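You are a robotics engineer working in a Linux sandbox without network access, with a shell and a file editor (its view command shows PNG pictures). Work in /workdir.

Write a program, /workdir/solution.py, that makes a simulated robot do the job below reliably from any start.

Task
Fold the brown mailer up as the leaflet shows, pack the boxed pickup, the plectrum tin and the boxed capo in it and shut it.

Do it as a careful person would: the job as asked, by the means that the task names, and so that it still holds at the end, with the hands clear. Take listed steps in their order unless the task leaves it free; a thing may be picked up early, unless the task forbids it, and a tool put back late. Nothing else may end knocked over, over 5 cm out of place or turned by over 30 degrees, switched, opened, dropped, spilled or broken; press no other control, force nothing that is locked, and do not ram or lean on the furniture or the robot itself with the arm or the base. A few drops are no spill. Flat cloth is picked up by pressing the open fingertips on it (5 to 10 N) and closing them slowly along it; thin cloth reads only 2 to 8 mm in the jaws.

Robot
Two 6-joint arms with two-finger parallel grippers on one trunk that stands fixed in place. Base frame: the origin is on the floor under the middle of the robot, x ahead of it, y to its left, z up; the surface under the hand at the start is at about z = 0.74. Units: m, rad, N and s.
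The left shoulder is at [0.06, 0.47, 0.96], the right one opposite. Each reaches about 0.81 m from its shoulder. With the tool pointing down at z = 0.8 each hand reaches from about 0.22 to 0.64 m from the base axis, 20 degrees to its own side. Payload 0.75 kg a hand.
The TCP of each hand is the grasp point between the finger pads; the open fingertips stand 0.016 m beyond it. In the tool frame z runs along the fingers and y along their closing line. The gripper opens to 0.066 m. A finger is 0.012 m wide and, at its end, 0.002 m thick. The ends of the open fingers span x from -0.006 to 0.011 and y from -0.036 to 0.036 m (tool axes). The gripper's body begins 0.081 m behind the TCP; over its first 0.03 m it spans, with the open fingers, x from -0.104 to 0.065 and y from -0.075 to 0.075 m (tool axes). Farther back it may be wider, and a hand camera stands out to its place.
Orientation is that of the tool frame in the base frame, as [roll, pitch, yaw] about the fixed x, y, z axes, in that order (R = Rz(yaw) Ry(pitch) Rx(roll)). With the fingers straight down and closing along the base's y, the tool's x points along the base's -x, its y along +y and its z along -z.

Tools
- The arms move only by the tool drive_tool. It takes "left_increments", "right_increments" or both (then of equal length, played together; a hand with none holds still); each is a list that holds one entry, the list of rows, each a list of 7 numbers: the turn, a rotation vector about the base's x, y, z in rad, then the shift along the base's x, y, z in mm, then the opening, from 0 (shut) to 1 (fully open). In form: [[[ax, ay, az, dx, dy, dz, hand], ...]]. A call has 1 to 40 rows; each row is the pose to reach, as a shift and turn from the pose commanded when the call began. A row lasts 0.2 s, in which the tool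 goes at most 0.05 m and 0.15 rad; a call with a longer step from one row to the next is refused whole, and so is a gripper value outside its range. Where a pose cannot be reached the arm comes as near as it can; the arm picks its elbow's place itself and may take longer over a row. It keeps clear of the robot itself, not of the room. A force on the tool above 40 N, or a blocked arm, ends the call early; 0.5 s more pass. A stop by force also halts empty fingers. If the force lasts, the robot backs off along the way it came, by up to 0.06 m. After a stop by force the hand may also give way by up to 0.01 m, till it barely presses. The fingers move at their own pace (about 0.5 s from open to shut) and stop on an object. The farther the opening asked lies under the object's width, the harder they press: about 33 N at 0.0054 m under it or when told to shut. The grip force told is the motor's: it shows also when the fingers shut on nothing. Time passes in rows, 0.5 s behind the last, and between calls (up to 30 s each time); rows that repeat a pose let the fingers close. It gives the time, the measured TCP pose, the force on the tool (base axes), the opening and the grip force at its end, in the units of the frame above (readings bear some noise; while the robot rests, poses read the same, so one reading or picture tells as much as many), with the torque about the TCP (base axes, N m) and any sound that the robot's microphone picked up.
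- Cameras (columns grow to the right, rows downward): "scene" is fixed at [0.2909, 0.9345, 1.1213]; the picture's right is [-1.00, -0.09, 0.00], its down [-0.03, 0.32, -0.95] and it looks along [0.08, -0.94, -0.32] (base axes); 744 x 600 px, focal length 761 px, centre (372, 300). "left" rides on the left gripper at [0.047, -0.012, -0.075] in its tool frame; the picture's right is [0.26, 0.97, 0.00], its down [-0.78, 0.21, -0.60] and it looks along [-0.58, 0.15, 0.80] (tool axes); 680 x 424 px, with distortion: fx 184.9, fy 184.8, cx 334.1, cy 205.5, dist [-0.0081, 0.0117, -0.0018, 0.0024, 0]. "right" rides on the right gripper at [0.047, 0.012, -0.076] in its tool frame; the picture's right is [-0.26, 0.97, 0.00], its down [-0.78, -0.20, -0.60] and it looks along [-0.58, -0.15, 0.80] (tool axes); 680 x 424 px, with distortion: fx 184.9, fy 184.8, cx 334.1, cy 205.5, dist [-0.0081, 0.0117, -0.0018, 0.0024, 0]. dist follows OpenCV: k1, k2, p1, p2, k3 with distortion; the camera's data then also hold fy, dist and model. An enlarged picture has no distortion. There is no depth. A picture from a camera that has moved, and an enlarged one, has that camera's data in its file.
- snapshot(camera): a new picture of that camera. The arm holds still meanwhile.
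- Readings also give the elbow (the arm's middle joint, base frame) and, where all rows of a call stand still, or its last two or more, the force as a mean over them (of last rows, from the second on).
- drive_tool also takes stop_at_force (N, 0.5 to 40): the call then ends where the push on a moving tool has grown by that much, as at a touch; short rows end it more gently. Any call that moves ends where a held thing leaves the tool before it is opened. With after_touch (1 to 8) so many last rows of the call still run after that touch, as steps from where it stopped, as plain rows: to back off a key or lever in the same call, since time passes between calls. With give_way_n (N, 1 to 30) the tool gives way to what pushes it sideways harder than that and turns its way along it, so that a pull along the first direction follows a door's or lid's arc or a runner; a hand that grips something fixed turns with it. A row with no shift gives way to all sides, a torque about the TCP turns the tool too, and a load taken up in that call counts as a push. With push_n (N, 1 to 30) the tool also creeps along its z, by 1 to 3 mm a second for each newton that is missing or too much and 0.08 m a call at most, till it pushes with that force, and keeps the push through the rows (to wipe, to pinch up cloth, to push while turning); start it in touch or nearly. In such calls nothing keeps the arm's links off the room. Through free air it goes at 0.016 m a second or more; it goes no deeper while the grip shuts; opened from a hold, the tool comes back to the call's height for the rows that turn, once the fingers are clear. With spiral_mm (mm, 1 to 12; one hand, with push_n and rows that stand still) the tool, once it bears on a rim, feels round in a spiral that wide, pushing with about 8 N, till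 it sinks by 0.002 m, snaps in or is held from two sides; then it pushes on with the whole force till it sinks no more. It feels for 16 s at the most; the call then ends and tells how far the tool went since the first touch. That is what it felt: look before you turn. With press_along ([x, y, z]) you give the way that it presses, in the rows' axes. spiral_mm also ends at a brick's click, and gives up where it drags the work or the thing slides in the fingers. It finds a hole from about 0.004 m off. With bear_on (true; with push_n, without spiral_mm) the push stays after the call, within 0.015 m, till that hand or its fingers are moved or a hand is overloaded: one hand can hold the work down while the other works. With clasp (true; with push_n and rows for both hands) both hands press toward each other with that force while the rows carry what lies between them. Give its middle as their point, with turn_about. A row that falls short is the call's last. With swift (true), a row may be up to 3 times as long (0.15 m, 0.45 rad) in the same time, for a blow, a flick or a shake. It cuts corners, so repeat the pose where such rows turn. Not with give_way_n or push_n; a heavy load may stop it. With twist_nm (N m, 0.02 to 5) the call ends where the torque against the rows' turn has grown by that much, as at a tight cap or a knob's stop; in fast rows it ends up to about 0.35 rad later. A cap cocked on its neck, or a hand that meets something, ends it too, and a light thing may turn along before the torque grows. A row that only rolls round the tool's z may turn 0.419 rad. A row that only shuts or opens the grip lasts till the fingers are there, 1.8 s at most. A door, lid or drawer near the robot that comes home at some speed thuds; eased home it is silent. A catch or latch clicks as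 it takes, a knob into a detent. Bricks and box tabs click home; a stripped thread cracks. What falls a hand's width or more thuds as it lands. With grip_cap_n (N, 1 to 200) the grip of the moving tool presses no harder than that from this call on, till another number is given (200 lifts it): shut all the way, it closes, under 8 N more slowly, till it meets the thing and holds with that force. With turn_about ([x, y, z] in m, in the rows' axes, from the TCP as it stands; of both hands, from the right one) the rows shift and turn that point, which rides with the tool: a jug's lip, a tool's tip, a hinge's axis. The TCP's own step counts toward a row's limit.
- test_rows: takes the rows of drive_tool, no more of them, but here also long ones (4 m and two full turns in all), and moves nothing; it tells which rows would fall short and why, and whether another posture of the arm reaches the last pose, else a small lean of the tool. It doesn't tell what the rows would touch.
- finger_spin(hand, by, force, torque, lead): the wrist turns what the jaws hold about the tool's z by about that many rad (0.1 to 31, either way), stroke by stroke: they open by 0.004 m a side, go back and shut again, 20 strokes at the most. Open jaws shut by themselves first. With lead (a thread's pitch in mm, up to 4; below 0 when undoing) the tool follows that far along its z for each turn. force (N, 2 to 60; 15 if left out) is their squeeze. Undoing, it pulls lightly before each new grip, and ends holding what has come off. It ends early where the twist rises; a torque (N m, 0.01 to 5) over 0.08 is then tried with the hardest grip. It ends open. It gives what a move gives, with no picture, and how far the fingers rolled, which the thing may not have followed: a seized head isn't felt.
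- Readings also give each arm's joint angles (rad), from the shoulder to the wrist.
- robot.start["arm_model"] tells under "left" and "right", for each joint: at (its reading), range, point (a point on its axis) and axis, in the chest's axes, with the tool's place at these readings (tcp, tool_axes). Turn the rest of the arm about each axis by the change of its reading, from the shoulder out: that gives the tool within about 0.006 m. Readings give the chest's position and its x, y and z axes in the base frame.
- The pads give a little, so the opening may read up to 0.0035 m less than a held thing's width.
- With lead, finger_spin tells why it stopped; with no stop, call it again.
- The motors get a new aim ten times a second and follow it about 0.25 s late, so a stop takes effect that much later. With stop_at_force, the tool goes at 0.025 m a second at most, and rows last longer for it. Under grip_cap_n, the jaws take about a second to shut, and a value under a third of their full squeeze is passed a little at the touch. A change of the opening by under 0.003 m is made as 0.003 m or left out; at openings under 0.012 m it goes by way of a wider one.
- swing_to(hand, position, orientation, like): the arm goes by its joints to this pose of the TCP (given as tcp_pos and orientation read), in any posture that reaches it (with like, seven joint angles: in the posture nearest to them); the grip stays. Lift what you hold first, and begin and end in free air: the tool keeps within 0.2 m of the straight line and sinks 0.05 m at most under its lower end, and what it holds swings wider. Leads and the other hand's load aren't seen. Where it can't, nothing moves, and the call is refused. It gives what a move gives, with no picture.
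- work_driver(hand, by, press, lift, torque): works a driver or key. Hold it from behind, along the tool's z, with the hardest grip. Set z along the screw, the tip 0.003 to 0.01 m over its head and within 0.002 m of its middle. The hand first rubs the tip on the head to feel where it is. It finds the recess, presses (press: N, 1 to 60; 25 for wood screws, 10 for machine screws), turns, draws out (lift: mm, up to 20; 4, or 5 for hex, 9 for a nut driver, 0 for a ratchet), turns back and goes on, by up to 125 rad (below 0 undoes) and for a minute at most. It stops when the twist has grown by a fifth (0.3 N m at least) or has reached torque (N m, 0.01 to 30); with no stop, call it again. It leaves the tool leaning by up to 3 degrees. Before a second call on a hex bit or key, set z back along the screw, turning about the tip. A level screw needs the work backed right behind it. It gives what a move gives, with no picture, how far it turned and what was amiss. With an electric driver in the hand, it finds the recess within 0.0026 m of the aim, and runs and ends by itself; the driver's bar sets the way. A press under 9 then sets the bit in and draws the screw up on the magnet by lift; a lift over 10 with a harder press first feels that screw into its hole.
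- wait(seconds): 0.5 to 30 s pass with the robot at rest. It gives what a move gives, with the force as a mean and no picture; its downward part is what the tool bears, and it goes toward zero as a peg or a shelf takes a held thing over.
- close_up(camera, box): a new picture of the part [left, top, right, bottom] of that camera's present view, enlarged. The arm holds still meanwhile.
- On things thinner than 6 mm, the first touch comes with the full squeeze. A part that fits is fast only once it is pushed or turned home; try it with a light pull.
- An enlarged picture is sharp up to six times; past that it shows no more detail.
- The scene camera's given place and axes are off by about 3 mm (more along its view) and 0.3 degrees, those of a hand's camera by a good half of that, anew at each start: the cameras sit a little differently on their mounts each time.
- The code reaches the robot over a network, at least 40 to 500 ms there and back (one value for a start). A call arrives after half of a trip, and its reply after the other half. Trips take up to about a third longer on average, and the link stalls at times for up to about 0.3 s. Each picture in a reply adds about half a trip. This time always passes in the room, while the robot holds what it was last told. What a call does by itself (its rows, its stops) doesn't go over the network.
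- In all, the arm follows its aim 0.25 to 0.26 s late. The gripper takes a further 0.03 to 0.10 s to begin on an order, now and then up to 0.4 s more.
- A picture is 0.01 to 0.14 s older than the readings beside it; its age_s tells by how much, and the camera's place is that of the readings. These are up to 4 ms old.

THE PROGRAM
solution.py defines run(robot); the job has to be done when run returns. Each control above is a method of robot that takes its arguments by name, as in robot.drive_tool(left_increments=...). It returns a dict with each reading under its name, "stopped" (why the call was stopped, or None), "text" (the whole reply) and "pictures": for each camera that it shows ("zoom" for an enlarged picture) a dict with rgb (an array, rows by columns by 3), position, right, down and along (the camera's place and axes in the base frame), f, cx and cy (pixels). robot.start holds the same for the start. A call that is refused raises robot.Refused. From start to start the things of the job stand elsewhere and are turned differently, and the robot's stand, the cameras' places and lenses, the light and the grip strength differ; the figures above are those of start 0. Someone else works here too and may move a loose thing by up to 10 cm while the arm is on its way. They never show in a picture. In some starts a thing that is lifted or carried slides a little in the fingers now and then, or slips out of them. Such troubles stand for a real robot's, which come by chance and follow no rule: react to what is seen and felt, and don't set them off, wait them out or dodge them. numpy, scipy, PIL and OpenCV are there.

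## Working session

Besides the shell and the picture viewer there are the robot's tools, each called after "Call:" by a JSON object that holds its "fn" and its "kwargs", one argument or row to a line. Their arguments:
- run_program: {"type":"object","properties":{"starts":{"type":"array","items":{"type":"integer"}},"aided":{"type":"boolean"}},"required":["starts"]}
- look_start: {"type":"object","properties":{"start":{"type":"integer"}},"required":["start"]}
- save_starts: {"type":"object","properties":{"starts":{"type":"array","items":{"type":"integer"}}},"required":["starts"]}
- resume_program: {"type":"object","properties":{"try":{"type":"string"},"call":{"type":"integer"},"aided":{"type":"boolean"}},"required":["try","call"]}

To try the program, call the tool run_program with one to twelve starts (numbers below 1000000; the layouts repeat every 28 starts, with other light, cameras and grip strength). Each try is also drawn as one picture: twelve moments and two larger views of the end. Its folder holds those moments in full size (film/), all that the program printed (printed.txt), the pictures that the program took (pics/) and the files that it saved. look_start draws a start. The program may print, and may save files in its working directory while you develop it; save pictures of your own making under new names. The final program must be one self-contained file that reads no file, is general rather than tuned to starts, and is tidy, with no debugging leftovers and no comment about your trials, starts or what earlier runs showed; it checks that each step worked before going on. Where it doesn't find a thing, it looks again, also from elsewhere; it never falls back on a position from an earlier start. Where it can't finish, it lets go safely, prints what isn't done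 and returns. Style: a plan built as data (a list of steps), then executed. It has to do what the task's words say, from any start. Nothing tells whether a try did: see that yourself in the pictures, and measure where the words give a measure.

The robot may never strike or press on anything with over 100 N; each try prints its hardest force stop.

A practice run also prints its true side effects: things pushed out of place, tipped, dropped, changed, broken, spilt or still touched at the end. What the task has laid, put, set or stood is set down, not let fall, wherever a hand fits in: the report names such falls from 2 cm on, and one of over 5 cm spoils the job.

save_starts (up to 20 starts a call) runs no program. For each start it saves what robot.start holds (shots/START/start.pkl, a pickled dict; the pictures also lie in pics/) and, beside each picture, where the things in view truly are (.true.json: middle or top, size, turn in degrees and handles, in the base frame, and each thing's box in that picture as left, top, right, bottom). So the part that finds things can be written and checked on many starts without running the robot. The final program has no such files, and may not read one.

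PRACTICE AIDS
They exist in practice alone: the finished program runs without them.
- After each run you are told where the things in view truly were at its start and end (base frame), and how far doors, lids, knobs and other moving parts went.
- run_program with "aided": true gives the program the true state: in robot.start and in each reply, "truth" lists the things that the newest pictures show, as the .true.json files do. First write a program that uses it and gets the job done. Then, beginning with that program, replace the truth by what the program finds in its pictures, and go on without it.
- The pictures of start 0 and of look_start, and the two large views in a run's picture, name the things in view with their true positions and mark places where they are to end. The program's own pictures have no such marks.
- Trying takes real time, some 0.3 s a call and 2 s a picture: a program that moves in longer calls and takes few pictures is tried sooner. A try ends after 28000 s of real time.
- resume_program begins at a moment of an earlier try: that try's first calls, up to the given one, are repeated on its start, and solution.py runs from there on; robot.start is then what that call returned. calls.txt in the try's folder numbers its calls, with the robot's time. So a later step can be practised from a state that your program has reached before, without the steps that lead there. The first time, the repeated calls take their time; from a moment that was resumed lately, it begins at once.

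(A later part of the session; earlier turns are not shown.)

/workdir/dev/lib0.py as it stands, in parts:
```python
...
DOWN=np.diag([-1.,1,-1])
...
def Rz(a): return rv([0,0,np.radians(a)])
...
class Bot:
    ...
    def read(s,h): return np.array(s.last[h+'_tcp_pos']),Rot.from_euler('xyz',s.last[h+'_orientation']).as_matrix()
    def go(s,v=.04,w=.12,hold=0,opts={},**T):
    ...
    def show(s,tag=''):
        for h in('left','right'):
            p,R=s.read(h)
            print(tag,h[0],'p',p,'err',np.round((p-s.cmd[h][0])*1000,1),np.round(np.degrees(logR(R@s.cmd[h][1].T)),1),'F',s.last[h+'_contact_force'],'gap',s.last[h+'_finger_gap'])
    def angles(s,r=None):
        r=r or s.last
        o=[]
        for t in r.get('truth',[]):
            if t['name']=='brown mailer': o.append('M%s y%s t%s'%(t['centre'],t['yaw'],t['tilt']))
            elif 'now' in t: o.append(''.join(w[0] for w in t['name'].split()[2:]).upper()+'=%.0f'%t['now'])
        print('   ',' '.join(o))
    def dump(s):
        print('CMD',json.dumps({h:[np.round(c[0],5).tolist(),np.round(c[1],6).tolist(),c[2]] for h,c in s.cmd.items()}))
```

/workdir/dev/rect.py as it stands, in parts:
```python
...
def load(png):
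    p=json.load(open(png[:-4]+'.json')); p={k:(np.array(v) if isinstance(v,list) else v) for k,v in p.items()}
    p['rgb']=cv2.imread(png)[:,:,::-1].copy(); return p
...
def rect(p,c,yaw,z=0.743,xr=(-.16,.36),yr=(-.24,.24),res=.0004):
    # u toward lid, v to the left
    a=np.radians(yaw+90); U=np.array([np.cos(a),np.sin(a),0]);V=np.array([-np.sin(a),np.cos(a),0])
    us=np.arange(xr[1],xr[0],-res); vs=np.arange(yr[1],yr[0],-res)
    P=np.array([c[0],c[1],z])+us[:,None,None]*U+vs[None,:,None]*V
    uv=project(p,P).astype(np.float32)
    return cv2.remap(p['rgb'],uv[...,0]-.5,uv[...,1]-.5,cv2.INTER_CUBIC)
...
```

Call:
{"fn": "run_program", "kwargs": {
  "starts": [0],
  "aided": true
}}

```text
start 0: the program ran to its end; ended at 20 s after 15 calls; force stops 0; side effects: wj box is still touched; picture: runs/004_start0/film.png
truly, at the start (base frame, m): brown mailer middle [0.319, 0.145, 0.741], turned -97.0 degrees; boxed pickup middle [0.397, -0.166, 0.758], turned -70.0 degrees; brown mailer inside top [0.323, 0.144, 0.743], turned -97.0 degrees; plectrum tin middle [0.319, -0.19, 0.756], turned -79.0 degrees; boxed capo middle [0.244, -0.212, 0.756], turned -68.0 degrees; brown mailer right outer wall middle [0.302, 0.012, 0.741], turned to 0.0 degrees (shut 90.0, open 0.0); brown mailer right front ear middle [0.208, 0.035, 0.741], turned to -0.0 degrees (shut 90.0, open 0.0); brown mailer right wall top middle [0.297, -0.027, 0.741], turned to 0.0 degrees (shut 90.0, open 0.0); brown mailer front wall middle [0.223, 0.157, 0.741], turned to 0.0 degrees (shut 90.0, open 0.0); order board middle [0.322, -0.189, 0.744], turned -73.0 degrees; brown mailer right back ear middle [0.398, 0.011, 0.741], turned to 0.0 degrees (shut 90.0, open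 0.0); brown mailer right inner wall middle [0.292, -0.065, 0.741], turned to 0.0 degrees (shut 90.0, open 0.0); brown mailer back wall middle [0.415, 0.133, 0.741], turned to -0.0 degrees (shut 90.0, open 0.0); brown mailer left front ear middle [0.239, 0.278, 0.741], turned to -0.0 degrees (shut 90.0, open 0.0); brown mailer left outer wall middle [0.335, 0.278, 0.741], turned to 0.0 degrees (shut 90.0, open 0.0); brown mailer right lid wing middle [0.496, 0.008, 0.741], turned to 0.0 degrees (shut 90.0, open 0.0)
truly, at the end (base frame, m): brown mailer middle [0.32, 0.144, 0.741], turned -97.0 degrees; boxed pickup middle [0.397, -0.166, 0.758], turned -70.0 degrees; brown mailer inside top [0.323, 0.143, 0.743], turned -97.0 degrees; plectrum tin middle [0.319, -0.19, 0.756], turned -79.0 degrees; boxed capo middle [0.244, -0.212, 0.756], turned -68.0 degrees; brown mailer back wall middle [0.416, 0.132, 0.741], turned to 0.0 degrees (shut 90.0, open 0.0); brown mailer front wall middle [0.224, 0.156, 0.742], turned to 0.0 degrees (shut 90.0, open 0.0); brown mailer right outer wall middle [0.303, 0.011, 0.742], turned to 0.0 degrees (shut 90.0, open 0.0); brown mailer right back ear middle [0.399, 0.01, 0.742], turned to 0.0 degrees (shut 90.0, open 0.0); brown mailer right front ear middle [0.209, 0.034, 0.742], turned to 0.0 degrees (shut 90.0, open 0.0); brown mailer right wall top middle [0.298, -0.028, 0.742], turned to -0.0 degrees (shut 90.0, open 0.0); brown mailer left outer wall middle [0.336, 0.277, 0.742], turned to 0.0 degrees (shut 90.0, open 0.0); brown mailer left back ear middle [0.43, 0.253, 0.742], turned to 0.0 degrees (shut 90.0, open 0.0); brown mailer left front ear middle [0.24, 0.277, 0.742], turned to 0.0 degrees (shut 90.0, open 0.0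); brown mailer lid middle [0.51, 0.12, 0.742], turned to -0.0 degrees (shut 90.0, open 0.0); brown mailer right inner wall middle [0.293, -0.066, 0.742], turned to -0.0 degrees (shut 90.0, open 0.0)
truly, parts that move: brown mailer right outer wall turns from 90 (shut) to 0 (open) degrees: 0 at the start, 0 to 0 on the way, 0 at the end; brown mailer right front ear turns from 90 (shut) to 0 (open) degrees: -0 at the start, -0 to -0 on the way, 0 at the end; brown mailer right wall top turns from 90 (shut) to 0 (open) degrees: 0 at the start, 0 to 0 on the way, -0 at the end; brown mailer front wall turns from 90 (shut) to 0 (open) degrees: 0 at the start, 0 to 0 on the way, 0 at the end; brown mailer right back ear turns from 90 (shut) to 0 (open) degrees: 0 at the start, 0 to 0 on the way, 0 at the end; brown mailer right inner wall turns from 90 (shut) to 0 (open) degrees: 0 at the start, 0 to 0 on the way, -0 at the end; brown mailer back wall turns from 90 (shut) to 0 (open) degrees: -0 at the start, -0 to -0 on the way, 0 at the end; brown mailer left front ear turns from 90 (shut) to 0 (open) degrees: -0 at the start, -0 to -0 on the way, 0 at the end
 [ -3.4  -2.4 -11.5] [-1.3  0.5 -0.2] F [0.8, 0.9, -5.4] gap 0.0
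 l p [0.3271 0.1219 0.8015] err [-2.9  1.9  1.5] [-0.3 -0.   0.1] F [2.2, -2.5, 0.9] gap 0.0
 r p [ 0.3273 -0.122   0.9405] err [-2.7 -2.  -9.5] [-1.1  0.3 -0.2] F [2.2, 2.4, -4.8] gap 0.0
STOP stopped in row 12 (left hand): the force on the tool changed by as much as was asked; the commanded pose now lies on the row's line, as far along as the tool got
 l p [0.3279 0.1219 0.7598] err [-2.1  1.9 19.8] [-0.6 -0.1  0.1] F [-1.3, 2.3, 0.1] gap 0.0
 r p [ 0.3272 -0.1217  0.9412] err [-2.8 -1.7 -8.8] [-0.9  0.2 -0.2] F [1.6, 2.1, 0.5] gap 0.0
time_s: 14.3
left_tcp_pos: [0.3279, 0.1219, 0.7598]
left_orientation: [-3.131, 0.002, -3.14]
left_contact_force: [-1.3, 2.3, 0.1]
left_torque: [-0.2, -0.21, -0.01]
left_finger_gap: 0.0
left_finger_force: 26.1
left_joint angles: [0.913, 0.621, 0.0, 1.724, 0.007, 0.787, 0.908]
left_elbow: [0.1961, 0.2941, 1.169]
right_tcp_pos: [0.3272, -0.1217, 0.9412]
right_orientation: [-3.126, -0.003, 3.138]
right_contact_force: [1.6, 2.1, 0.5]
right_torque: [-0.19, 0.17, 0.01]
right_finger_gap: 0.0
right_finger_force: 26.1
right_joint angles: [0.918, 0.332, 0.0, 1.52, -0.005, 1.306, 0.923]
right_elbow: [0.1528, -0.3481, 1.2239]
left joints allow a turn about the tool's z of: [3.84, -2.094]
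chest position: [-0.0001, 0.0, 0.96]
chest axes: [[1.0, 0.0, 0.0], [0.0, 1.0, 0.0], [0.0, 0.0, 1.0]]
stopped in row 12 (left hand): the force on the tool changed by as much as was asked; the commanded pose now lies on the row's line, as far along as the tool got
 l p [0.3279 0.122  0.7598] err [-2.1  2.  22.8] [-0.6 -0.1  0.1] F [1.8, -1.4, 2.8] gap 0.0
 r p [ 0.3272 -0.1217  0.9412] err [-2.8 -1.7 -8.8] [-0.9  0.2 -0.2] F [2.1, 1.8, 0.8] gap 0.0
 l p [0.328  0.1219 0.7597] err [-2.   1.9 25.7] [-0.6 -0.2  0.1] F [1.3, -1.9, 10.8] gap 0.0
 r p [ 0.3272 -0.1217  0.9412] err [-2.8 -1.7 -8.8] [-0.9  0.2 -0.2] F [1.3, 2.0, 0.9] gap 0.0
 l p [0.3281 0.1217 0.7597] err [-1.9  1.7 28.7] [-0.7 -0.2  0. ] F [-3.3, 4.2, 15.4] gap 0.0
 r p [ 0.3272 -0.1217  0.9411] err [-2.8 -1.7 -8.9] [-0.9  0.2 -0.2] F [1.8, 1.4, 1.0] gap 0.0
 l p [0.3283 0.1213 0.7597] err [-1.7  1.3 31.7] [-0.9 -0.3 -0. ] F [-3.7, 3.5, 19.6] gap 0.0
 r p [ 0.3272 -0.1217  0.9411] err [-2.8 -1.7 -8.9] [-0.9  0.2 -0.2] F [0.9, 2.6, 0.7] gap 0.0
 l p [0.3285 0.121  0.7597] err [-1.5  1.  34.7] [-0.9 -0.4 -0.1] F [-6.8, 8.9, 25.9] gap 0.0
 r p [ 0.3272 -0.1217  0.9411] err [-2.8 -1.7 -8.9] [-0.9  0.2 -0.2] F [0.5, 2.7, 0.1] gap 0.0
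```

```bash
cd /workdir; head -60 runs/004_start0/printed.txt | cut -c1-250| grep -v '^\(left\|right\|chest\)_\?'; ls runs/004_start0/pics | grep png; cat > dev/mont.py <<'E'
import cv2,sys,numpy as np,glob
# mont.py out cols width gain files...
out,cols,w,gain=sys.argv[1],int(sys.argv[2]),int(sys.argv[3]),float(sys.argv[4])
ims=[]
for f in sys.argv[5:]:
    im=cv2.imread(f); im=(255*(im/255.)**(1/gain)).astype(np.uint8)
    im=cv2.resize(im,(w,int(im.shape[0]*w/im.shape[1])),interpolation=cv2.INTER_AREA)
    cv2.putText(im,f.split('/')[-1][:-4],(4,16),0,.55,(0,255,255),2); ims.append(im)
H=max(i.shape[0] for i in ims); ims=[np.pad(i,((0,H-i.shape[0]),(0,0),(0,0))) for i in ims]
while len(ims)%cols: ims.append(ims[0]*0)
cv2.imwrite(out,np.vstack([np.hstack(ims[i:i+cols]) for i in range(0,len(ims),cols)]))
E
python3 dev/mont.py dev/m.png 3 640 1.8 runs/004_start0/pics/*zoom.png $(ls runs/004_start0/pics/*left.png | tail -2)
```

```text
/workdir/runs/004_start0 ['.link', 'solution.py', 'printed.txt', 'pics']
time_s: 3.4
dict_keys(['stopped', 'text', 'time_s', 'left_tcp_pos', 'left_orientation', 'left_contact_force', 'left_torque', 'left_finger_gap', 'left_finger_force', 'left_joint angles', 'left_elbow', 'right_tcp_pos', 'right_orientation', 'right_contact_force', '
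 l p [0.3285 0.12   0.8561] err [-1.5  0.   6.1] [-0.4 -0.1 -0.1] F [0.8, -2.5, 4.4] gap 0.066
 r p [ 0.3298 -0.1222  0.8563] err [-0.2 -2.2  6.3] [-1.  -0.3  0.2] F [1.6, 2.0, 4.2] gap 0.066
    M[0.319, 0.145, 0.741] y-97.0 t0 RIW=0 BW=-0 RWT=0 ROW=0 FW=0 RBE=0 RFE=-0 LOW=0 LBE=0 L=-0
0.5805120468139648
 l p [0.3299 0.1224 0.8056] err [-0.1  2.4  5.6] [ 0.9 -0.8 -0.1] F [1.5, -1.3, 3.8] gap 0.066
 r p [ 0.3266 -0.1224  0.9385] err [ -3.4  -2.4 -11.5] [-1.3  0.5 -0.2] F [0.8, 0.9, -5.4] gap 0.0
 l p [0.3271 0.1219 0.8015] err [-2.9  1.9  1.5] [-0.3 -0.   0.1] F [2.2, -2.5, 0.9] gap 0.0
 r p [ 0.3273 -0.122   0.9405] err [-2.7 -2.  -9.5] [-1.1  0.3 -0.2] F [2.2, 2.4, -4.8] gap 0.0
STOP stopped in row 12 (left hand): the force on the tool changed by as much as was asked; the commanded pose now lies on the row's line, as far along as the tool got
 l p [0.3279 0.1219 0.7598] err [-2.1  1.9 19.8] [-0.6 -0.1  0.1] F [-1.3, 2.3, 0.1] gap 0.0
 r p [ 0.3272 -0.1217  0.9412] err [-2.8 -1.7 -8.8] [-0.9  0.2 -0.2] F [1.6, 2.1, 0.5] gap 0.0
time_s: 14.3
stopped in row 12 (left hand): the force on the tool changed by as much as was asked; the commanded pose now lies on the row's line, as far along as the tool got
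 l p [0.3279 0.122  0.7598] err [-2.1  2.  22.8] [-0.6 -0.1  0.1] F [1.8, -1.4, 2.8] gap 0.0
 r p [ 0.3272 -0.1217  0.9412] err [-2.8 -1.7 -8.8] [-0.9  0.2 -0.2] F [2.1, 1.8, 0.8] gap 0.0
 l p [0.328  0.1219 0.7597] err [-2.   1.9 25.7] [-0.6 -0.2  0.1] F [1.3, -1.9, 10.8] gap 0.0
 r p [ 0.3272 -0.1217  0.9412] err [-2.8 -1.7 -8.8] [-0.9  0.2 -0.2] F [1.3, 2.0, 0.9] gap 0.0
 l p [0.3281 0.1217 0.7597] err [-1.9  1.7 28.7] [-0.7 -0.2  0. ] F [-3.3, 4.2, 15.4] gap 0.0
000_left.png
000_right.png
000_scene.png
002_zoom.png
005_zoom.png
007_zoom.png
008_left.png
017_zoom.png
018_left.png
```

View /workdir/dev/m.png

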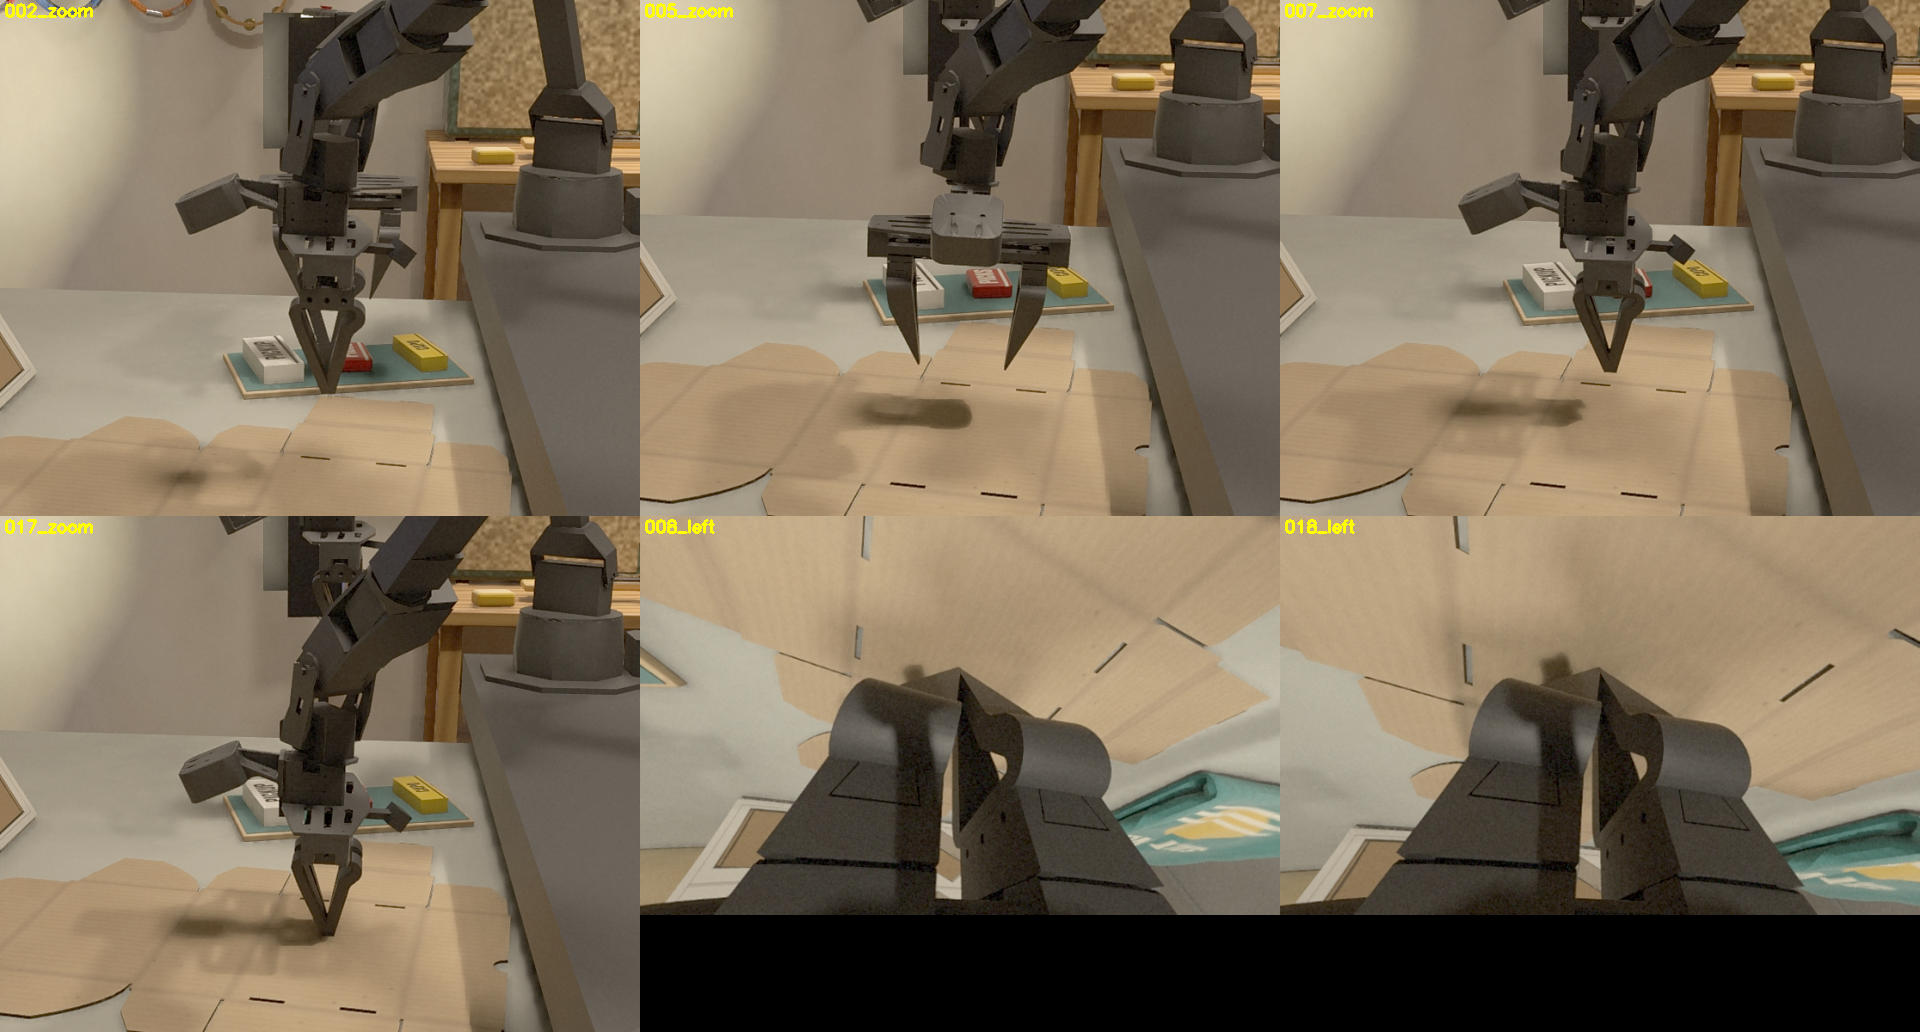

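```bash
cd /workdir; cat >> dev/lib0.py <<'E'
def unit(v): v=np.asarray(v,float); return v/np.linalg.norm(v)
def frame(z,y):
    z=unit(z); y=unit(np.asarray(y,float)-z*(z@y)); return np.stack([np.cross(y,z),y,z],1)
def lean(az,tilt):
    "finger direction for a hand that leans by tilt toward azimuth az"
    a,t=np.radians([az,tilt]); return -np.array([np.cos(a)*np.sin(t),np.sin(a)*np.sin(t),np.cos(t)])
class Box:
    def __init__(s,c,yaw): s.o=np.array([c[0],c[1],.74]); s.R=Rz(yaw+90)
    def p(s,u,v,w): return s.o+s.R@np.array([u,v,w])/1000
    def inv(s,p): return s.R.T@(p-s.o)*1000
    def pose(s,uvw,R,g=0.,side=0):
        R=s.R@R
        return (s.p(*uvw)-R@np.array([.0025,side*g*.033,.016]),R,g)
def getbox(r):
    m=[t for t in r['truth'] if t['name']=='brown mailer'][0]; return Box(m['centre'],m['yaw'])
def zoom(b,P,size=.3,cam='scene'):
    p=b.r.start['pictures'].get('scene') or SC
    d=P-p['position']; z=d@p['along']; x=p['f']*(d@p['right'])/z+p['cx']; y=p['f']*(d@p['down'])/z+p['cy']; h=size/2*p['f']/z
    x=np.clip(x,h*1.24,744-h*1.24); y=np.clip(y,h,600-h)
    r=b.r.close_up(camera='scene',box=[int(x-h*1.24),int(y-h),int(x+h*1.24),int(y+h)]); b.angles(r); return r
def tip(b,B,h,side=0):
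    p,R=b.read(h); return np.round(B.inv(p+R@np.array([.0025,side*b.last[h+'_finger_gap']/2,.016])),1)
E
cat > dev/e2.py <<'E'
def run(robot):
    t=time.time()
    b=Bot(robot); B=getbox(robot.start)
    Rr=frame(lean(-110,35),[1,0,0])
    Rl=frame(lean(90,50),[0,1,0])
    b.go(right=B.pose((0,-40,80),Rr),left=B.pose((0,270,80),Rl,1.,1)); b.show()
    b.go(right=B.pose((0,-40,-12),Rr),left=B.pose((0,270,-10),Rl,1.,1),v=.015,hold=2); b.show()
    zoom(b,B.p(0,200,40),.25)
    for v in (255,240,230,220):
        b.go(left=B.pose((0,v,-10),Rl,1.,1),v=.005); print(v,tip(b,B,'left',1),b.last['left_contact_force'])
        zoom(b,B.p(0,240,20),.15)
    for v,w in ((220,5),(220,20),(210,30),(190,50),(170,80)):
        b.go(left=B.pose((0,v,w),Rl,1.,1),v=.005); print(v,w,tip(b,B,'left',1),b.last['left_contact_force'])
        zoom(b,B.p(0,200,40),.25)
    print(time.time()-t, b.last['time_s'])
    b.dump()
E
cat dev/lib0.py dev/e2.py > solution.py
```

```text
(no output)
```

Call:
{"fn": "run_program", "kwargs": {
  "starts": [0],
  "aided": true
}}

```text
start 0: the program ran to its end; ended at 20 s after 21 calls; force stops 0; side effects: wj box is still touched; picture: runs/005_start0/film.png
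truly, at the start (base frame, m): brown mailer middle [0.319, 0.145, 0.741], turned -97.0 degrees; boxed pickup middle [0.397, -0.166, 0.758], turned -70.0 degrees; brown mailer inside top [0.323, 0.144, 0.743], turned -97.0 degrees; plectrum tin middle [0.319, -0.19, 0.756], turned -79.0 degrees; boxed capo middle [0.244, -0.212, 0.756], turned -68.0 degrees; brown mailer right outer wall middle [0.302, 0.012, 0.741], turned to 0.0 degrees (shut 90.0, open 0.0); brown mailer right front ear middle [0.208, 0.035, 0.741], turned to -0.0 degrees (shut 90.0, open 0.0); brown mailer right wall top middle [0.297, -0.027, 0.741], turned to 0.0 degrees (shut 90.0, open 0.0); brown mailer front wall middle [0.223, 0.157, 0.741], turned to 0.0 degrees (shut 90.0, open 0.0); order board middle [0.322, -0.189, 0.744], turned -73.0 degrees; brown mailer right back ear middle [0.398, 0.011, 0.741], turned to 0.0 degrees (shut 90.0, open 0.0); brown mailer right inner wall middle [0.292, -0.065, 0.741], turned to 0.0 degrees (shut 90.0, open 0.0); brown mailer back wall middle [0.415, 0.133, 0.741], turned to -0.0 degrees (shut 90.0, open 0.0); brown mailer left front ear middle [0.239, 0.278, 0.741], turned to -0.0 degrees (shut 90.0, open 0.0); brown mailer left outer wall middle [0.335, 0.278, 0.741], turned to 0.0 degrees (shut 90.0, open 0.0); brown mailer right lid wing middle [0.496, 0.008, 0.741], turned to 0.0 degrees (shut 90.0, open 0.0)
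truly, at the end (base frame, m): brown mailer middle [0.324, 0.141, 0.741], turned -96.0 degrees; boxed pickup middle [0.397, -0.166, 0.758], turned -70.0 degrees; brown mailer inside top [0.327, 0.14, 0.743], turned -96.0 degrees; plectrum tin middle [0.319, -0.19, 0.756], turned -79.0 degrees; boxed capo middle [0.244, -0.212, 0.756], turned -68.0 degrees; brown mailer right outer wall middle [0.31, 0.007, 0.742], turned to 0.0 degrees (shut 90.0, open 0.0); brown mailer left inner wall middle [0.344, 0.345, 0.761], turned to 33.9 degrees (shut 90.0, open 0.0); brown mailer front wall middle [0.227, 0.15, 0.742], turned to 0.0 degrees (shut 90.0, open 0.0); brown mailer back wall middle [0.42, 0.131, 0.742], turned to 0.0 degrees (shut 90.0, open 0.0); brown mailer left wall top middle [0.341, 0.313, 0.742], turned to 0.3 degrees (shut 90.0, open 0.0); brown mailer left outer wall middle [0.337, 0.274, 0.742], turned to 0.0 degrees (shut 90.0, open 0.0); brown mailer right front ear middle [0.216, 0.028, 0.742], turned to 0.0 degrees (shut 90.0, open 0.0); brown mailer right back ear middle [0.406, 0.009, 0.742], turned to 0.0 degrees (shut 90.0, open 0.0); brown mailer right wall top middle [0.306, -0.031, 0.742], turned to -0.0 degrees (shut 90.0, open 0.0); brown mailer left front ear middle [0.241, 0.272, 0.742], turned to 0.0 degrees (shut 90.0, open 0.0); brown mailer left back ear middle [0.431, 0.253, 0.742], turned to 0.0 degrees (shut 90.0, open 0.0)
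truly, parts that move: brown mailer right outer wall turns from 90 (shut) to 0 (open) degrees: 0 at the start, 0 to 0 on the way, 0 at the end; brown mailer right front ear turns from 90 (shut) to 0 (open) degrees: -0 at the start, -0 to -0 on the way, 0 at the end; brown mailer right wall top turns from 90 (shut) to 0 (open) degrees: 0 at the start, 0 to 0 on the way, -0 at the end; brown mailer front wall turns from 90 (shut) to 0 (open) degrees: 0 at the start, 0 to 0 on the way, 0 at the end; brown mailer right back ear turns from 90 (shut) to 0 (open) degrees: 0 at the start, 0 to 0 on the way, 0 at the end; brown mailer right inner wall turns from 90 (shut) to 0 (open) degrees: 0 at the start, 0 to 0 on the way, -0 at the end; brown mailer back wall turns from 90 (shut) to 0 (open) degrees: -0 at the start, -0 to -0 on the way, 0 at the end; brown mailer left front ear turns from 90 (shut) to 0 (open) degrees: -0 at the start, -0 to -0 on the way, 0 at the end
 l p [0.3498 0.4032 0.8606] err [-3.5 -0.6  5. ] [-0.8  0.7  0.8] F [-6.4, -3.2, 2.1] gap 0.066
 r p [0.3042 0.0896 0.8284] err [-5.5 -5.4 -3.3] [-2.5  0.4 -0.4] F [-3.5, -9.3, 3.2] gap 0.0
 l p [0.3483 0.4037 0.7779] err [-5.  -0.1 12.3] [-1.7  1.1  0.9] F [-9.5, 1.9, 22.8] gap 0.0637
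 r p [0.3107 0.1017 0.7629] err [ 1.   6.7 23.2] [ 0.5 -0.7  0.1] F [-5.8, -10.3, 20.0] gap 0.0
    M[0.323, 0.155, 0.741] y-97.0 t0 LIW=0 ROW=0 LWT=0 FW=0 RFE=0 RWT=0 BW=0 RBE=0 LOW=0 RIW=0 LFE=0
255 [ -5.2 266.9   3. ] [-7.1, 16.9, 25.8]
    M[0.323, 0.155, 0.741] y-97.0 t0 LIW=0 ROW=0 LWT=0 FW=0 RFE=0 RWT=0 BW=0 RBE=0 LOW=0 RIW=0 LFE=0
240 [  2.2 260.    3. ] [-2.5, 17.3, 24.0]
    M[0.324, 0.155, 0.741] y-97.0 t0 LIW=0 LWT=0 ROW=0 LOW=0 FW=0 RFE=0 RWT=0 BW=0 RBE=0 LFE=0 RIW=0
230 [ 12.  258.2   3. ] [2.0, 21.0, 21.4]
    M[0.324, 0.155, 0.741] y-97.0 t0 LIW=-0 LWT=0 ROW=0 LOW=-0 FW=0 RFE=0 RWT=0 BW=0 RBE=0 LBE=0 RIW=-0
220 [ 15.7 253.5   3. ] [4.9, 23.5, 19.1]
    M[0.324, 0.15, 0.741] y-97.0 t0 LIW=0 LWT=0 ROW=0 LOW=0 FW=0 BW=-0 RFE=0 RWT=0 RBE=0 LBE=0 RIW=-0
220 5 [  6.  246.4   4.9] [7.0, 18.4, -6.5]
    M[0.323, 0.144, 0.741] y-96.0 t0 LIW=0 LWT=0 ROW=0 LOW=-0 FW=0 BW=0 RFE=0 RBE=0 RWT=0 LBE=0 LFE=0
220 20 [  5.5 243.6  21.5] [7.2, 16.3, -3.7]
    M[0.323, 0.144, 0.741] y-95.0 t0 LIW=8 LWT=6 ROW=0 FW=0 BW=0 LOW=-0 RFE=0 RBE=0 RWT=0 LBE=0 LFE=0
210 30 [  6.3 239.8  32.3] [3.5, 21.7, 1.5]
    M[0.323, 0.144, 0.741] y-96.0 t0 LIW=13 LWT=10 ROW=0 FW=0 BW=0 LOW=-0 RFE=0 RBE=0 RWT=0 LBE=0 LFE=0
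190 50 [  8.7 214.2  59.8] [-0.4, 18.4, 18.5]
    M[0.324, 0.141, 0.741] y-96.0 t0 LIW=53 ROW=0 LWT=0 FW=0 BW=0 LOW=-0 RFE=0 RBE=0 RWT=-0 LBE=0 LFE=0
170 80 [ -1.1 170.6  81.1] [6.6, -0.3, -6.5]
    M[0.324, 0.141, 0.741] y-96.0 t0 ROW=0 LIW=34 FW=0 BW=0 LWT=0 LOW=0 RFE=0 RBE=0 RWT=-0 LFE=0 LBE=0
41.3084135055542 19.9
CMD {"left": [[0.34111, 0.30454, 0.85556], [[-0.992546, 0.078336, -0.093357], [0.121869, 0.637996, -0.760334], [0.0, -0.766044, -0.642788]], 1.0], "right": [[0.3097, 0.09505, 0.73973], [[0.101808, 0.960119, 0.260398], [0.829158, -0.226528, 0.51106], [0.549666, 0.163881, -0.819152]], 0.0]}
```

```bash
cd /workdir; python3 dev/mont.py dev/m.png 4 480 1.8 $(ls runs/005_start0/pics/*zoom.png | sed -n '1p;3,10p') runs/005_start0/film/11*
```

```text
(no output)
```

View /workdir/dev/m.png

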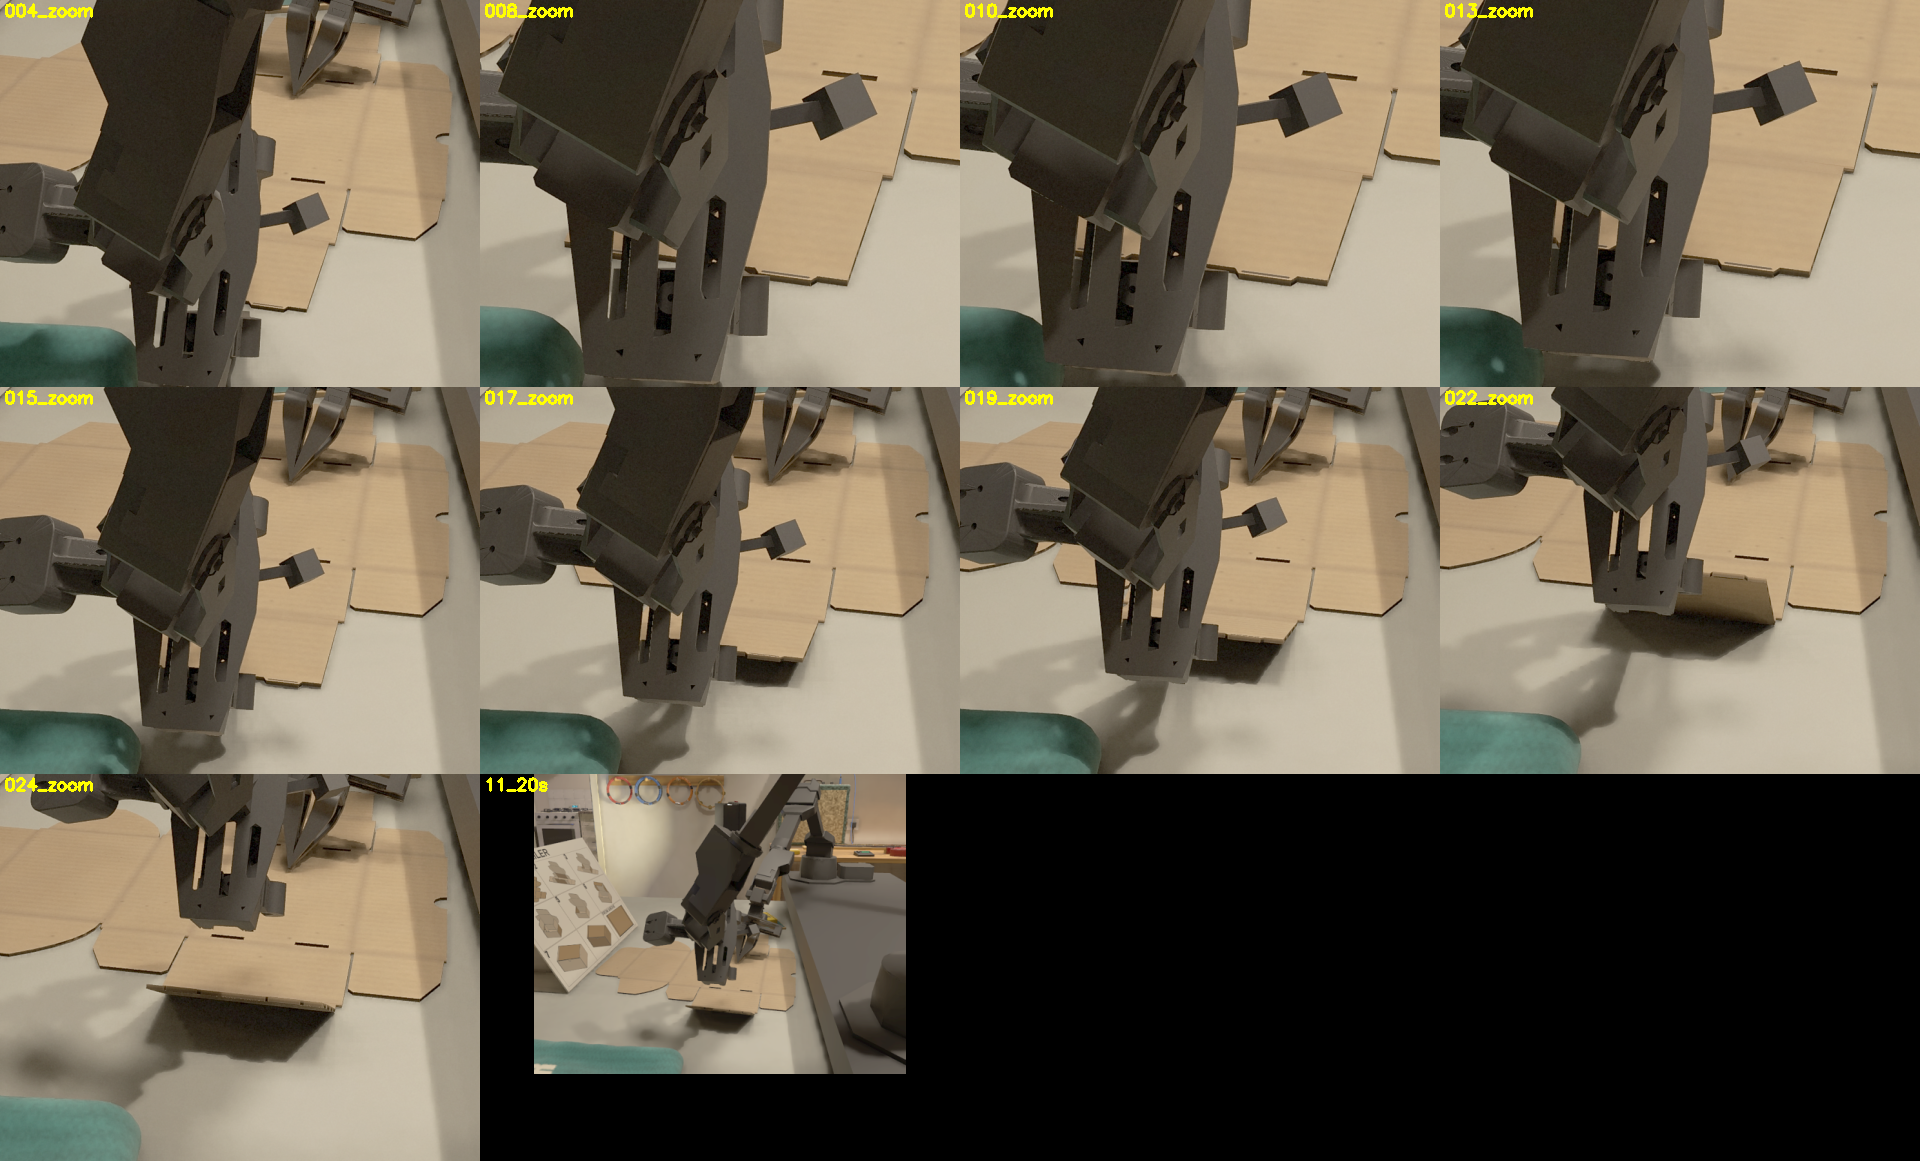

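```bash
cd /workdir
cat > dev/top.py <<'E'
import sys; sys.path.insert(0,'dev')
from rect import *
ims=[]
for s in [0,3,4,6,8,10,14,15,16,19,20,21]:
    acc=None
    for c in ['right','left','scene']:
        p=load(f'shots/{s}/pics/000_{c}.png')
        im=rect(p,[0,0],-90,z=.741,xr=(0,.9),yr=(-.5,.75),res=.0025).astype(float)
        if acc is None: acc=im
        else:
            m=im.sum(2)>np.minimum(acc.sum(2),150); acc[m]=im[m]
    im=(255*(acc/255)**.6).astype(np.uint8)
    for x in np.arange(0,.9,.1):
        for y in np.arange(-.5,.75,.1): cv2.circle(im,(int((.75-y)/.0025),int((.9-x)/.0025)),2,(255,0,0) if abs(y)>.01 else (0,0,255),-1)
    cv2.circle(im,(int((.75+.47)/.0025),int((.9-.06)/.0025)),int(.6/.0025),(255,255,0),1)
    cv2.putText(im,str(s),(5,25),0,.9,(255,255,0),2)
    ims.append(im)
cv2.imwrite('dev/m.png',np.vstack([np.hstack(ims[i:i+4]) for i in range(0,len(ims),4)])[:,:,::-1])
E
python3 dev/top.py
```

```text
(no output)
```

View /workdir/dev/m.png

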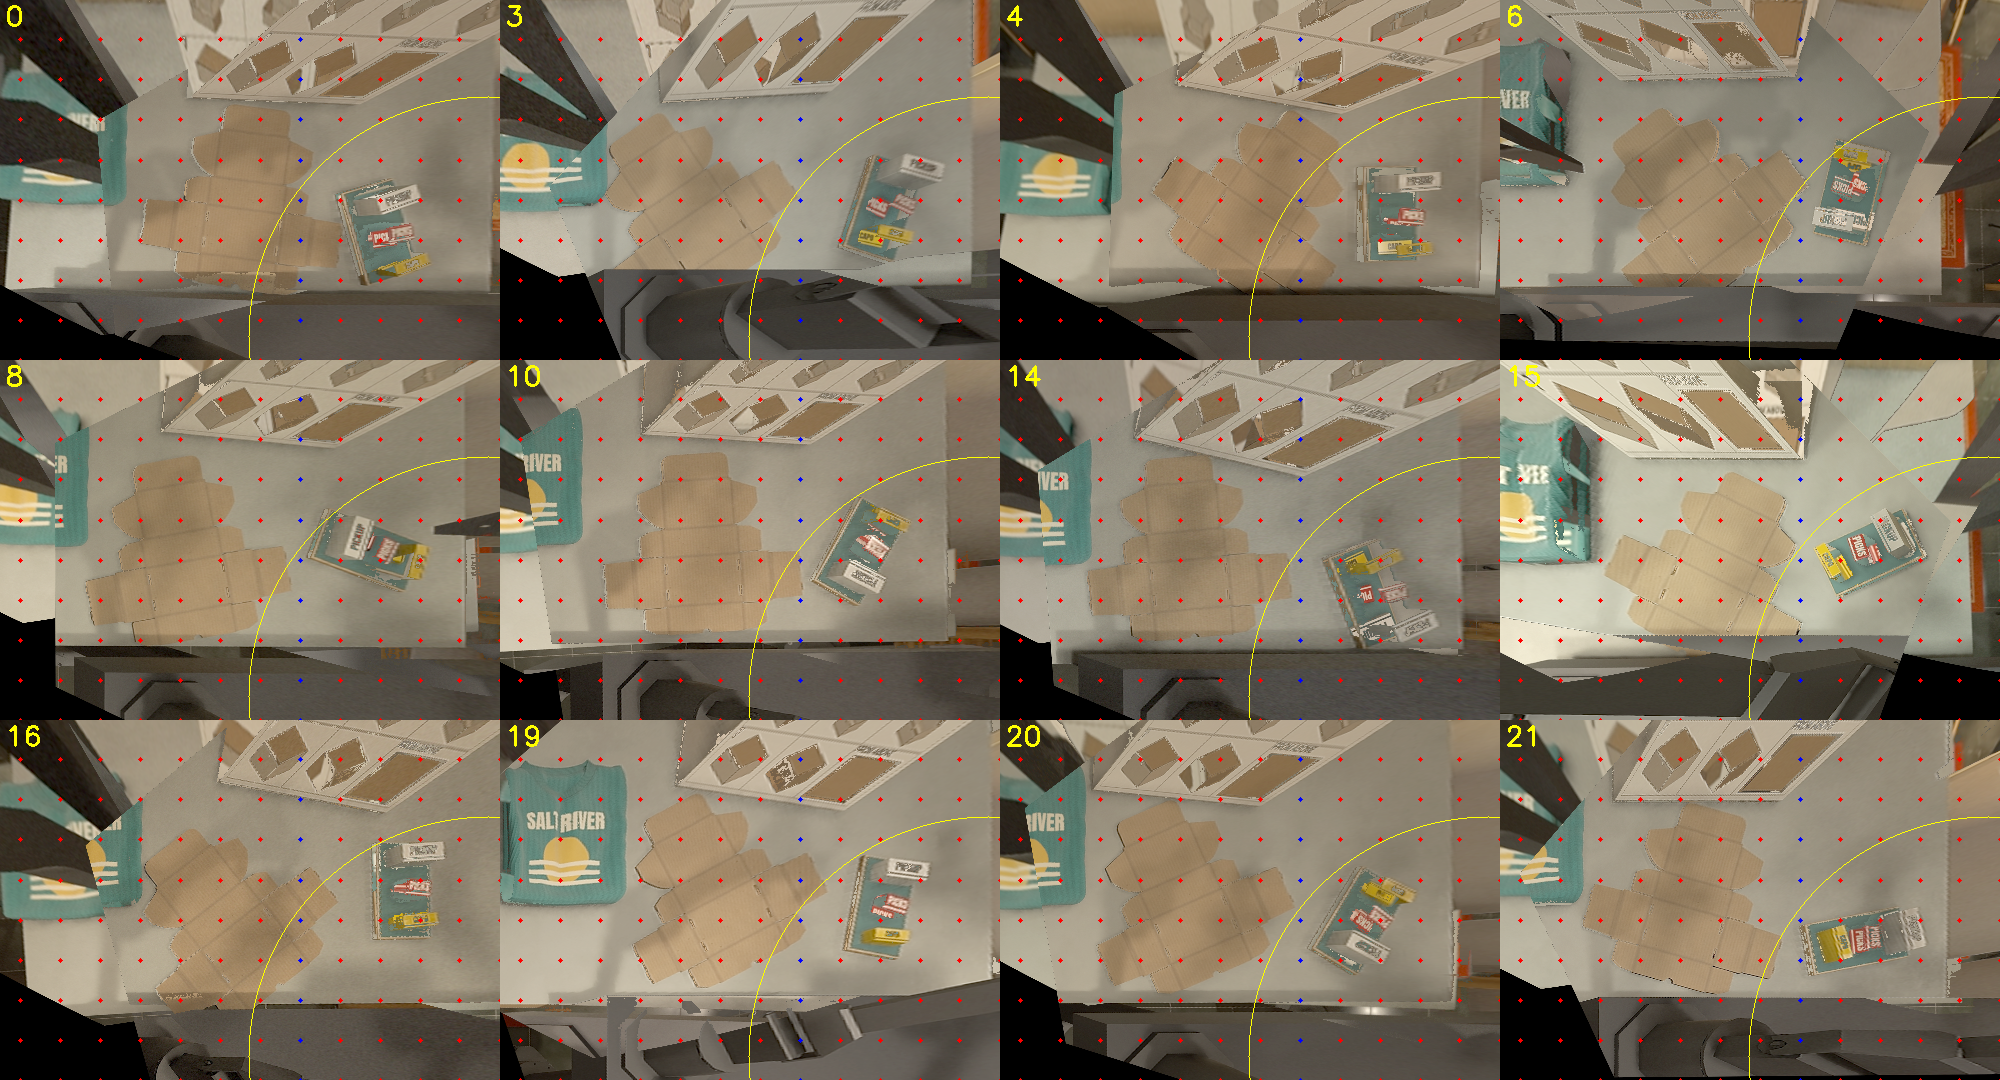

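```bash
cd /workdir
cat > dev/kin.py <<'E'
import numpy as np
from scipy.spatial.transform import Rotation as Rot
L1,L2,L3,KNEE=float(np.hypot(.3,.06)),.3,.2,float(np.arctan2(.06,.3))
CT=np.array([[0,0,1.],[0,1,0],[-1,0,0]])
LO=np.array([-3.05,-1.81,.035,-3.05,-1.83,-3.05]); HI=np.array([3.05,1.22,3.1,3.05,2.19,3.05])
SH={'left':np.array([.06,.47,.96]),'right':np.array([.06,-.47,.96])}
SG={'left':np.array([-1,1,1,-1,1,-1.]),'right':np.ones(6)}
def rx(a): c,s=np.cos(a),np.sin(a); return np.array([[1,0,0],[0,c,-s],[0,s,c]])
def ry(a): c,s=np.cos(a),np.sin(a); return np.array([[c,0,s],[0,1,0],[-s,0,c]])
def rz(a): c,s=np.cos(a),np.sin(a); return np.array([[c,-s,0],[s,c,0],[0,0,1]])
def joints(r,h): return np.array(r[h+'_joint angles'])[[0,1,3,4,5,6]]*SG[h]
def fk(h,q,full=False):
    A=rz(q[0]); e=SH[h]+A@ry(q[1]+KNEE)[:,2]*L1
    F=A@ry(q[1]+q[2]-np.pi/2); w=e+F[:,0]*L2
    G=F@rx(q[3]); H=G@ry(q[4]); R=H@rx(q[5])@CT; p=w+R[:,2]*L3
    if not full: return p,R
    ax=np.array([[0,0,1],A[:,1],A[:,1],F[:,0],G[:,1],H[:,0]]); pt=np.array([SH[h],SH[h],e,w,w,w])
    return p,R,ax,pt
def ik(h,p,R,near=None):
    d=p-R[:,2]*L3-SH[h]; a1=np.arctan2(d[1],d[0]); r=np.hypot(d[0],d[1]); D=np.hypot(r,d[2])
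    c=(D*D-L1*L1-L2*L2)/(2*L1*L2)
    if c>1: return None
    b=np.arccos(max(c,-1)); a2=np.arctan2(r,d[2])-np.arctan2(L2*np.sin(b),L1+L2*np.cos(b))-KNEE; a3=b+KNEE
    M=(rz(a1)@ry(a2+a3-np.pi/2)).T@R@CT.T
    a5=np.arccos(np.clip(M[0,0],-1,1)); a4=np.arctan2(M[1,0],-M[2,0]); a6=np.arctan2(M[0,1],M[0,2])
    S=[np.array([a1,a2,a3,a4,a5,a6]),np.array([a1,a2,a3,a4-np.pi*np.sign(a4),-a5,a6-np.pi*np.sign(a6)])]
    S=[q for q in S if np.all(q>LO) and np.all(q<HI)]
    if not S: return None
    return S[0] if near is None else min(S,key=lambda q:np.abs(q-near).sum())
E
cat > dev/e3.py <<'E'
def run(robot):
    import pickle
    b=Bot(robot); B=getbox(robot.start); log=[]
    p=robot.start['pictures']['scene']
    for u in (-80,30,140,250):
        for v in (-170,0,170):
            if abs(v)>100 and u>200: v*=.5
            zoom(b,B.p(u,v,0),.13)
    rng=np.random.default_rng(1)
    for h,o in (('left','right'),('right','left')):
        park=fk(o,np.array([0,-.3,1.6,0,1.8,0]))
        b.go(**{o:(b.cmd[o][0]+[0,0,.1],None,1.)})
        b.go(**{o:(*park,1.)})
        P=np.array([.35,.1,.95]) if h=='left' else np.array([.35,-.05,.95])
        b.last=robot.swing_to(hand=h,position=P.tolist(),orientation=[np.pi,0,np.pi]); print(b.last['text'][-200:]); b.cmd[h]=[P,DOWN,1.]
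        q=ik(h,P,DOWN); n=0
        while n<22:
            pos=np.array([rng.uniform(.3,.48),rng.uniform(0,.35) if h=='left' else rng.uniform(-.03,.2),rng.uniform(.83,.92)])
            az=rng.uniform(-180,180); R=frame(lean(az,rng.uniform(0,45)),Rz(rng.uniform(-180,180))[:,0])
            q2=ik(h,pos,R,q)
            if q2 is None or q2[4]<.3 or abs(q2[3])>1.5 or q2[2]<.55 or abs(q2[5])>2.7: continue
            look=R@np.array([-.58,.15 if h=='left' else -.15,.8]); cam=pos+R@np.array([.047,0,-.075]); hit=B.inv(cam+(look-.5*R@np.array([-.78,0,-.6]))*(.74-cam[2])/(look-.5*R@np.array([-.78,0,-.6]))[2])
            if not(-100<hit[0]<220 and abs(hit[1])<200): continue
            path=[fk(h,q+(q2-q)*t) for t in np.linspace(0,1,8)[1:]]
            if min(min((P_+R_@np.array(c))[2] for c in ([0,0,.016],[-.12,0,-.1],[0,.075,-.08],[0,-.075,-.08])) for P_,R_ in path)<.8: continue
            if min((P_+R_@np.array(c))[0] for P_,R_ in path for c in ([-.12,0,-.1],[0,.075,-.08],[0,-.075,-.08]))<.2: continue
            b.go(**{h:[(*x,1.) for x in path]},hold=3)
            r=robot.snapshot(camera=h)
            log.append(dict(h=h,q0=q,qc=q2,r=r)); q=q2; n+=1
            print(h,np.round((joints(r,h)-q2)*1000),np.round((fk(h,joints(r,h))[0]-b.read(h)[0])*1000,1),np.round((b.read(h)[0]-pos)*1000,1))
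        b.go(**{h:[(*fk(h,q+(ik(h,P,DOWN)-q)*t),1.) for t in np.linspace(0,1,8)[1:]]})
    pickle.dump(log,open('log.pkl','wb'))
    print('\n'*600)
E
cat dev/lib0.py dev/kin.py dev/e3.py | sed "s/print('\\\\n'\*600)/print(' '*1800)/" > solution.py; tail -1 solution.py
```

```text
    print(' '*1800)
```

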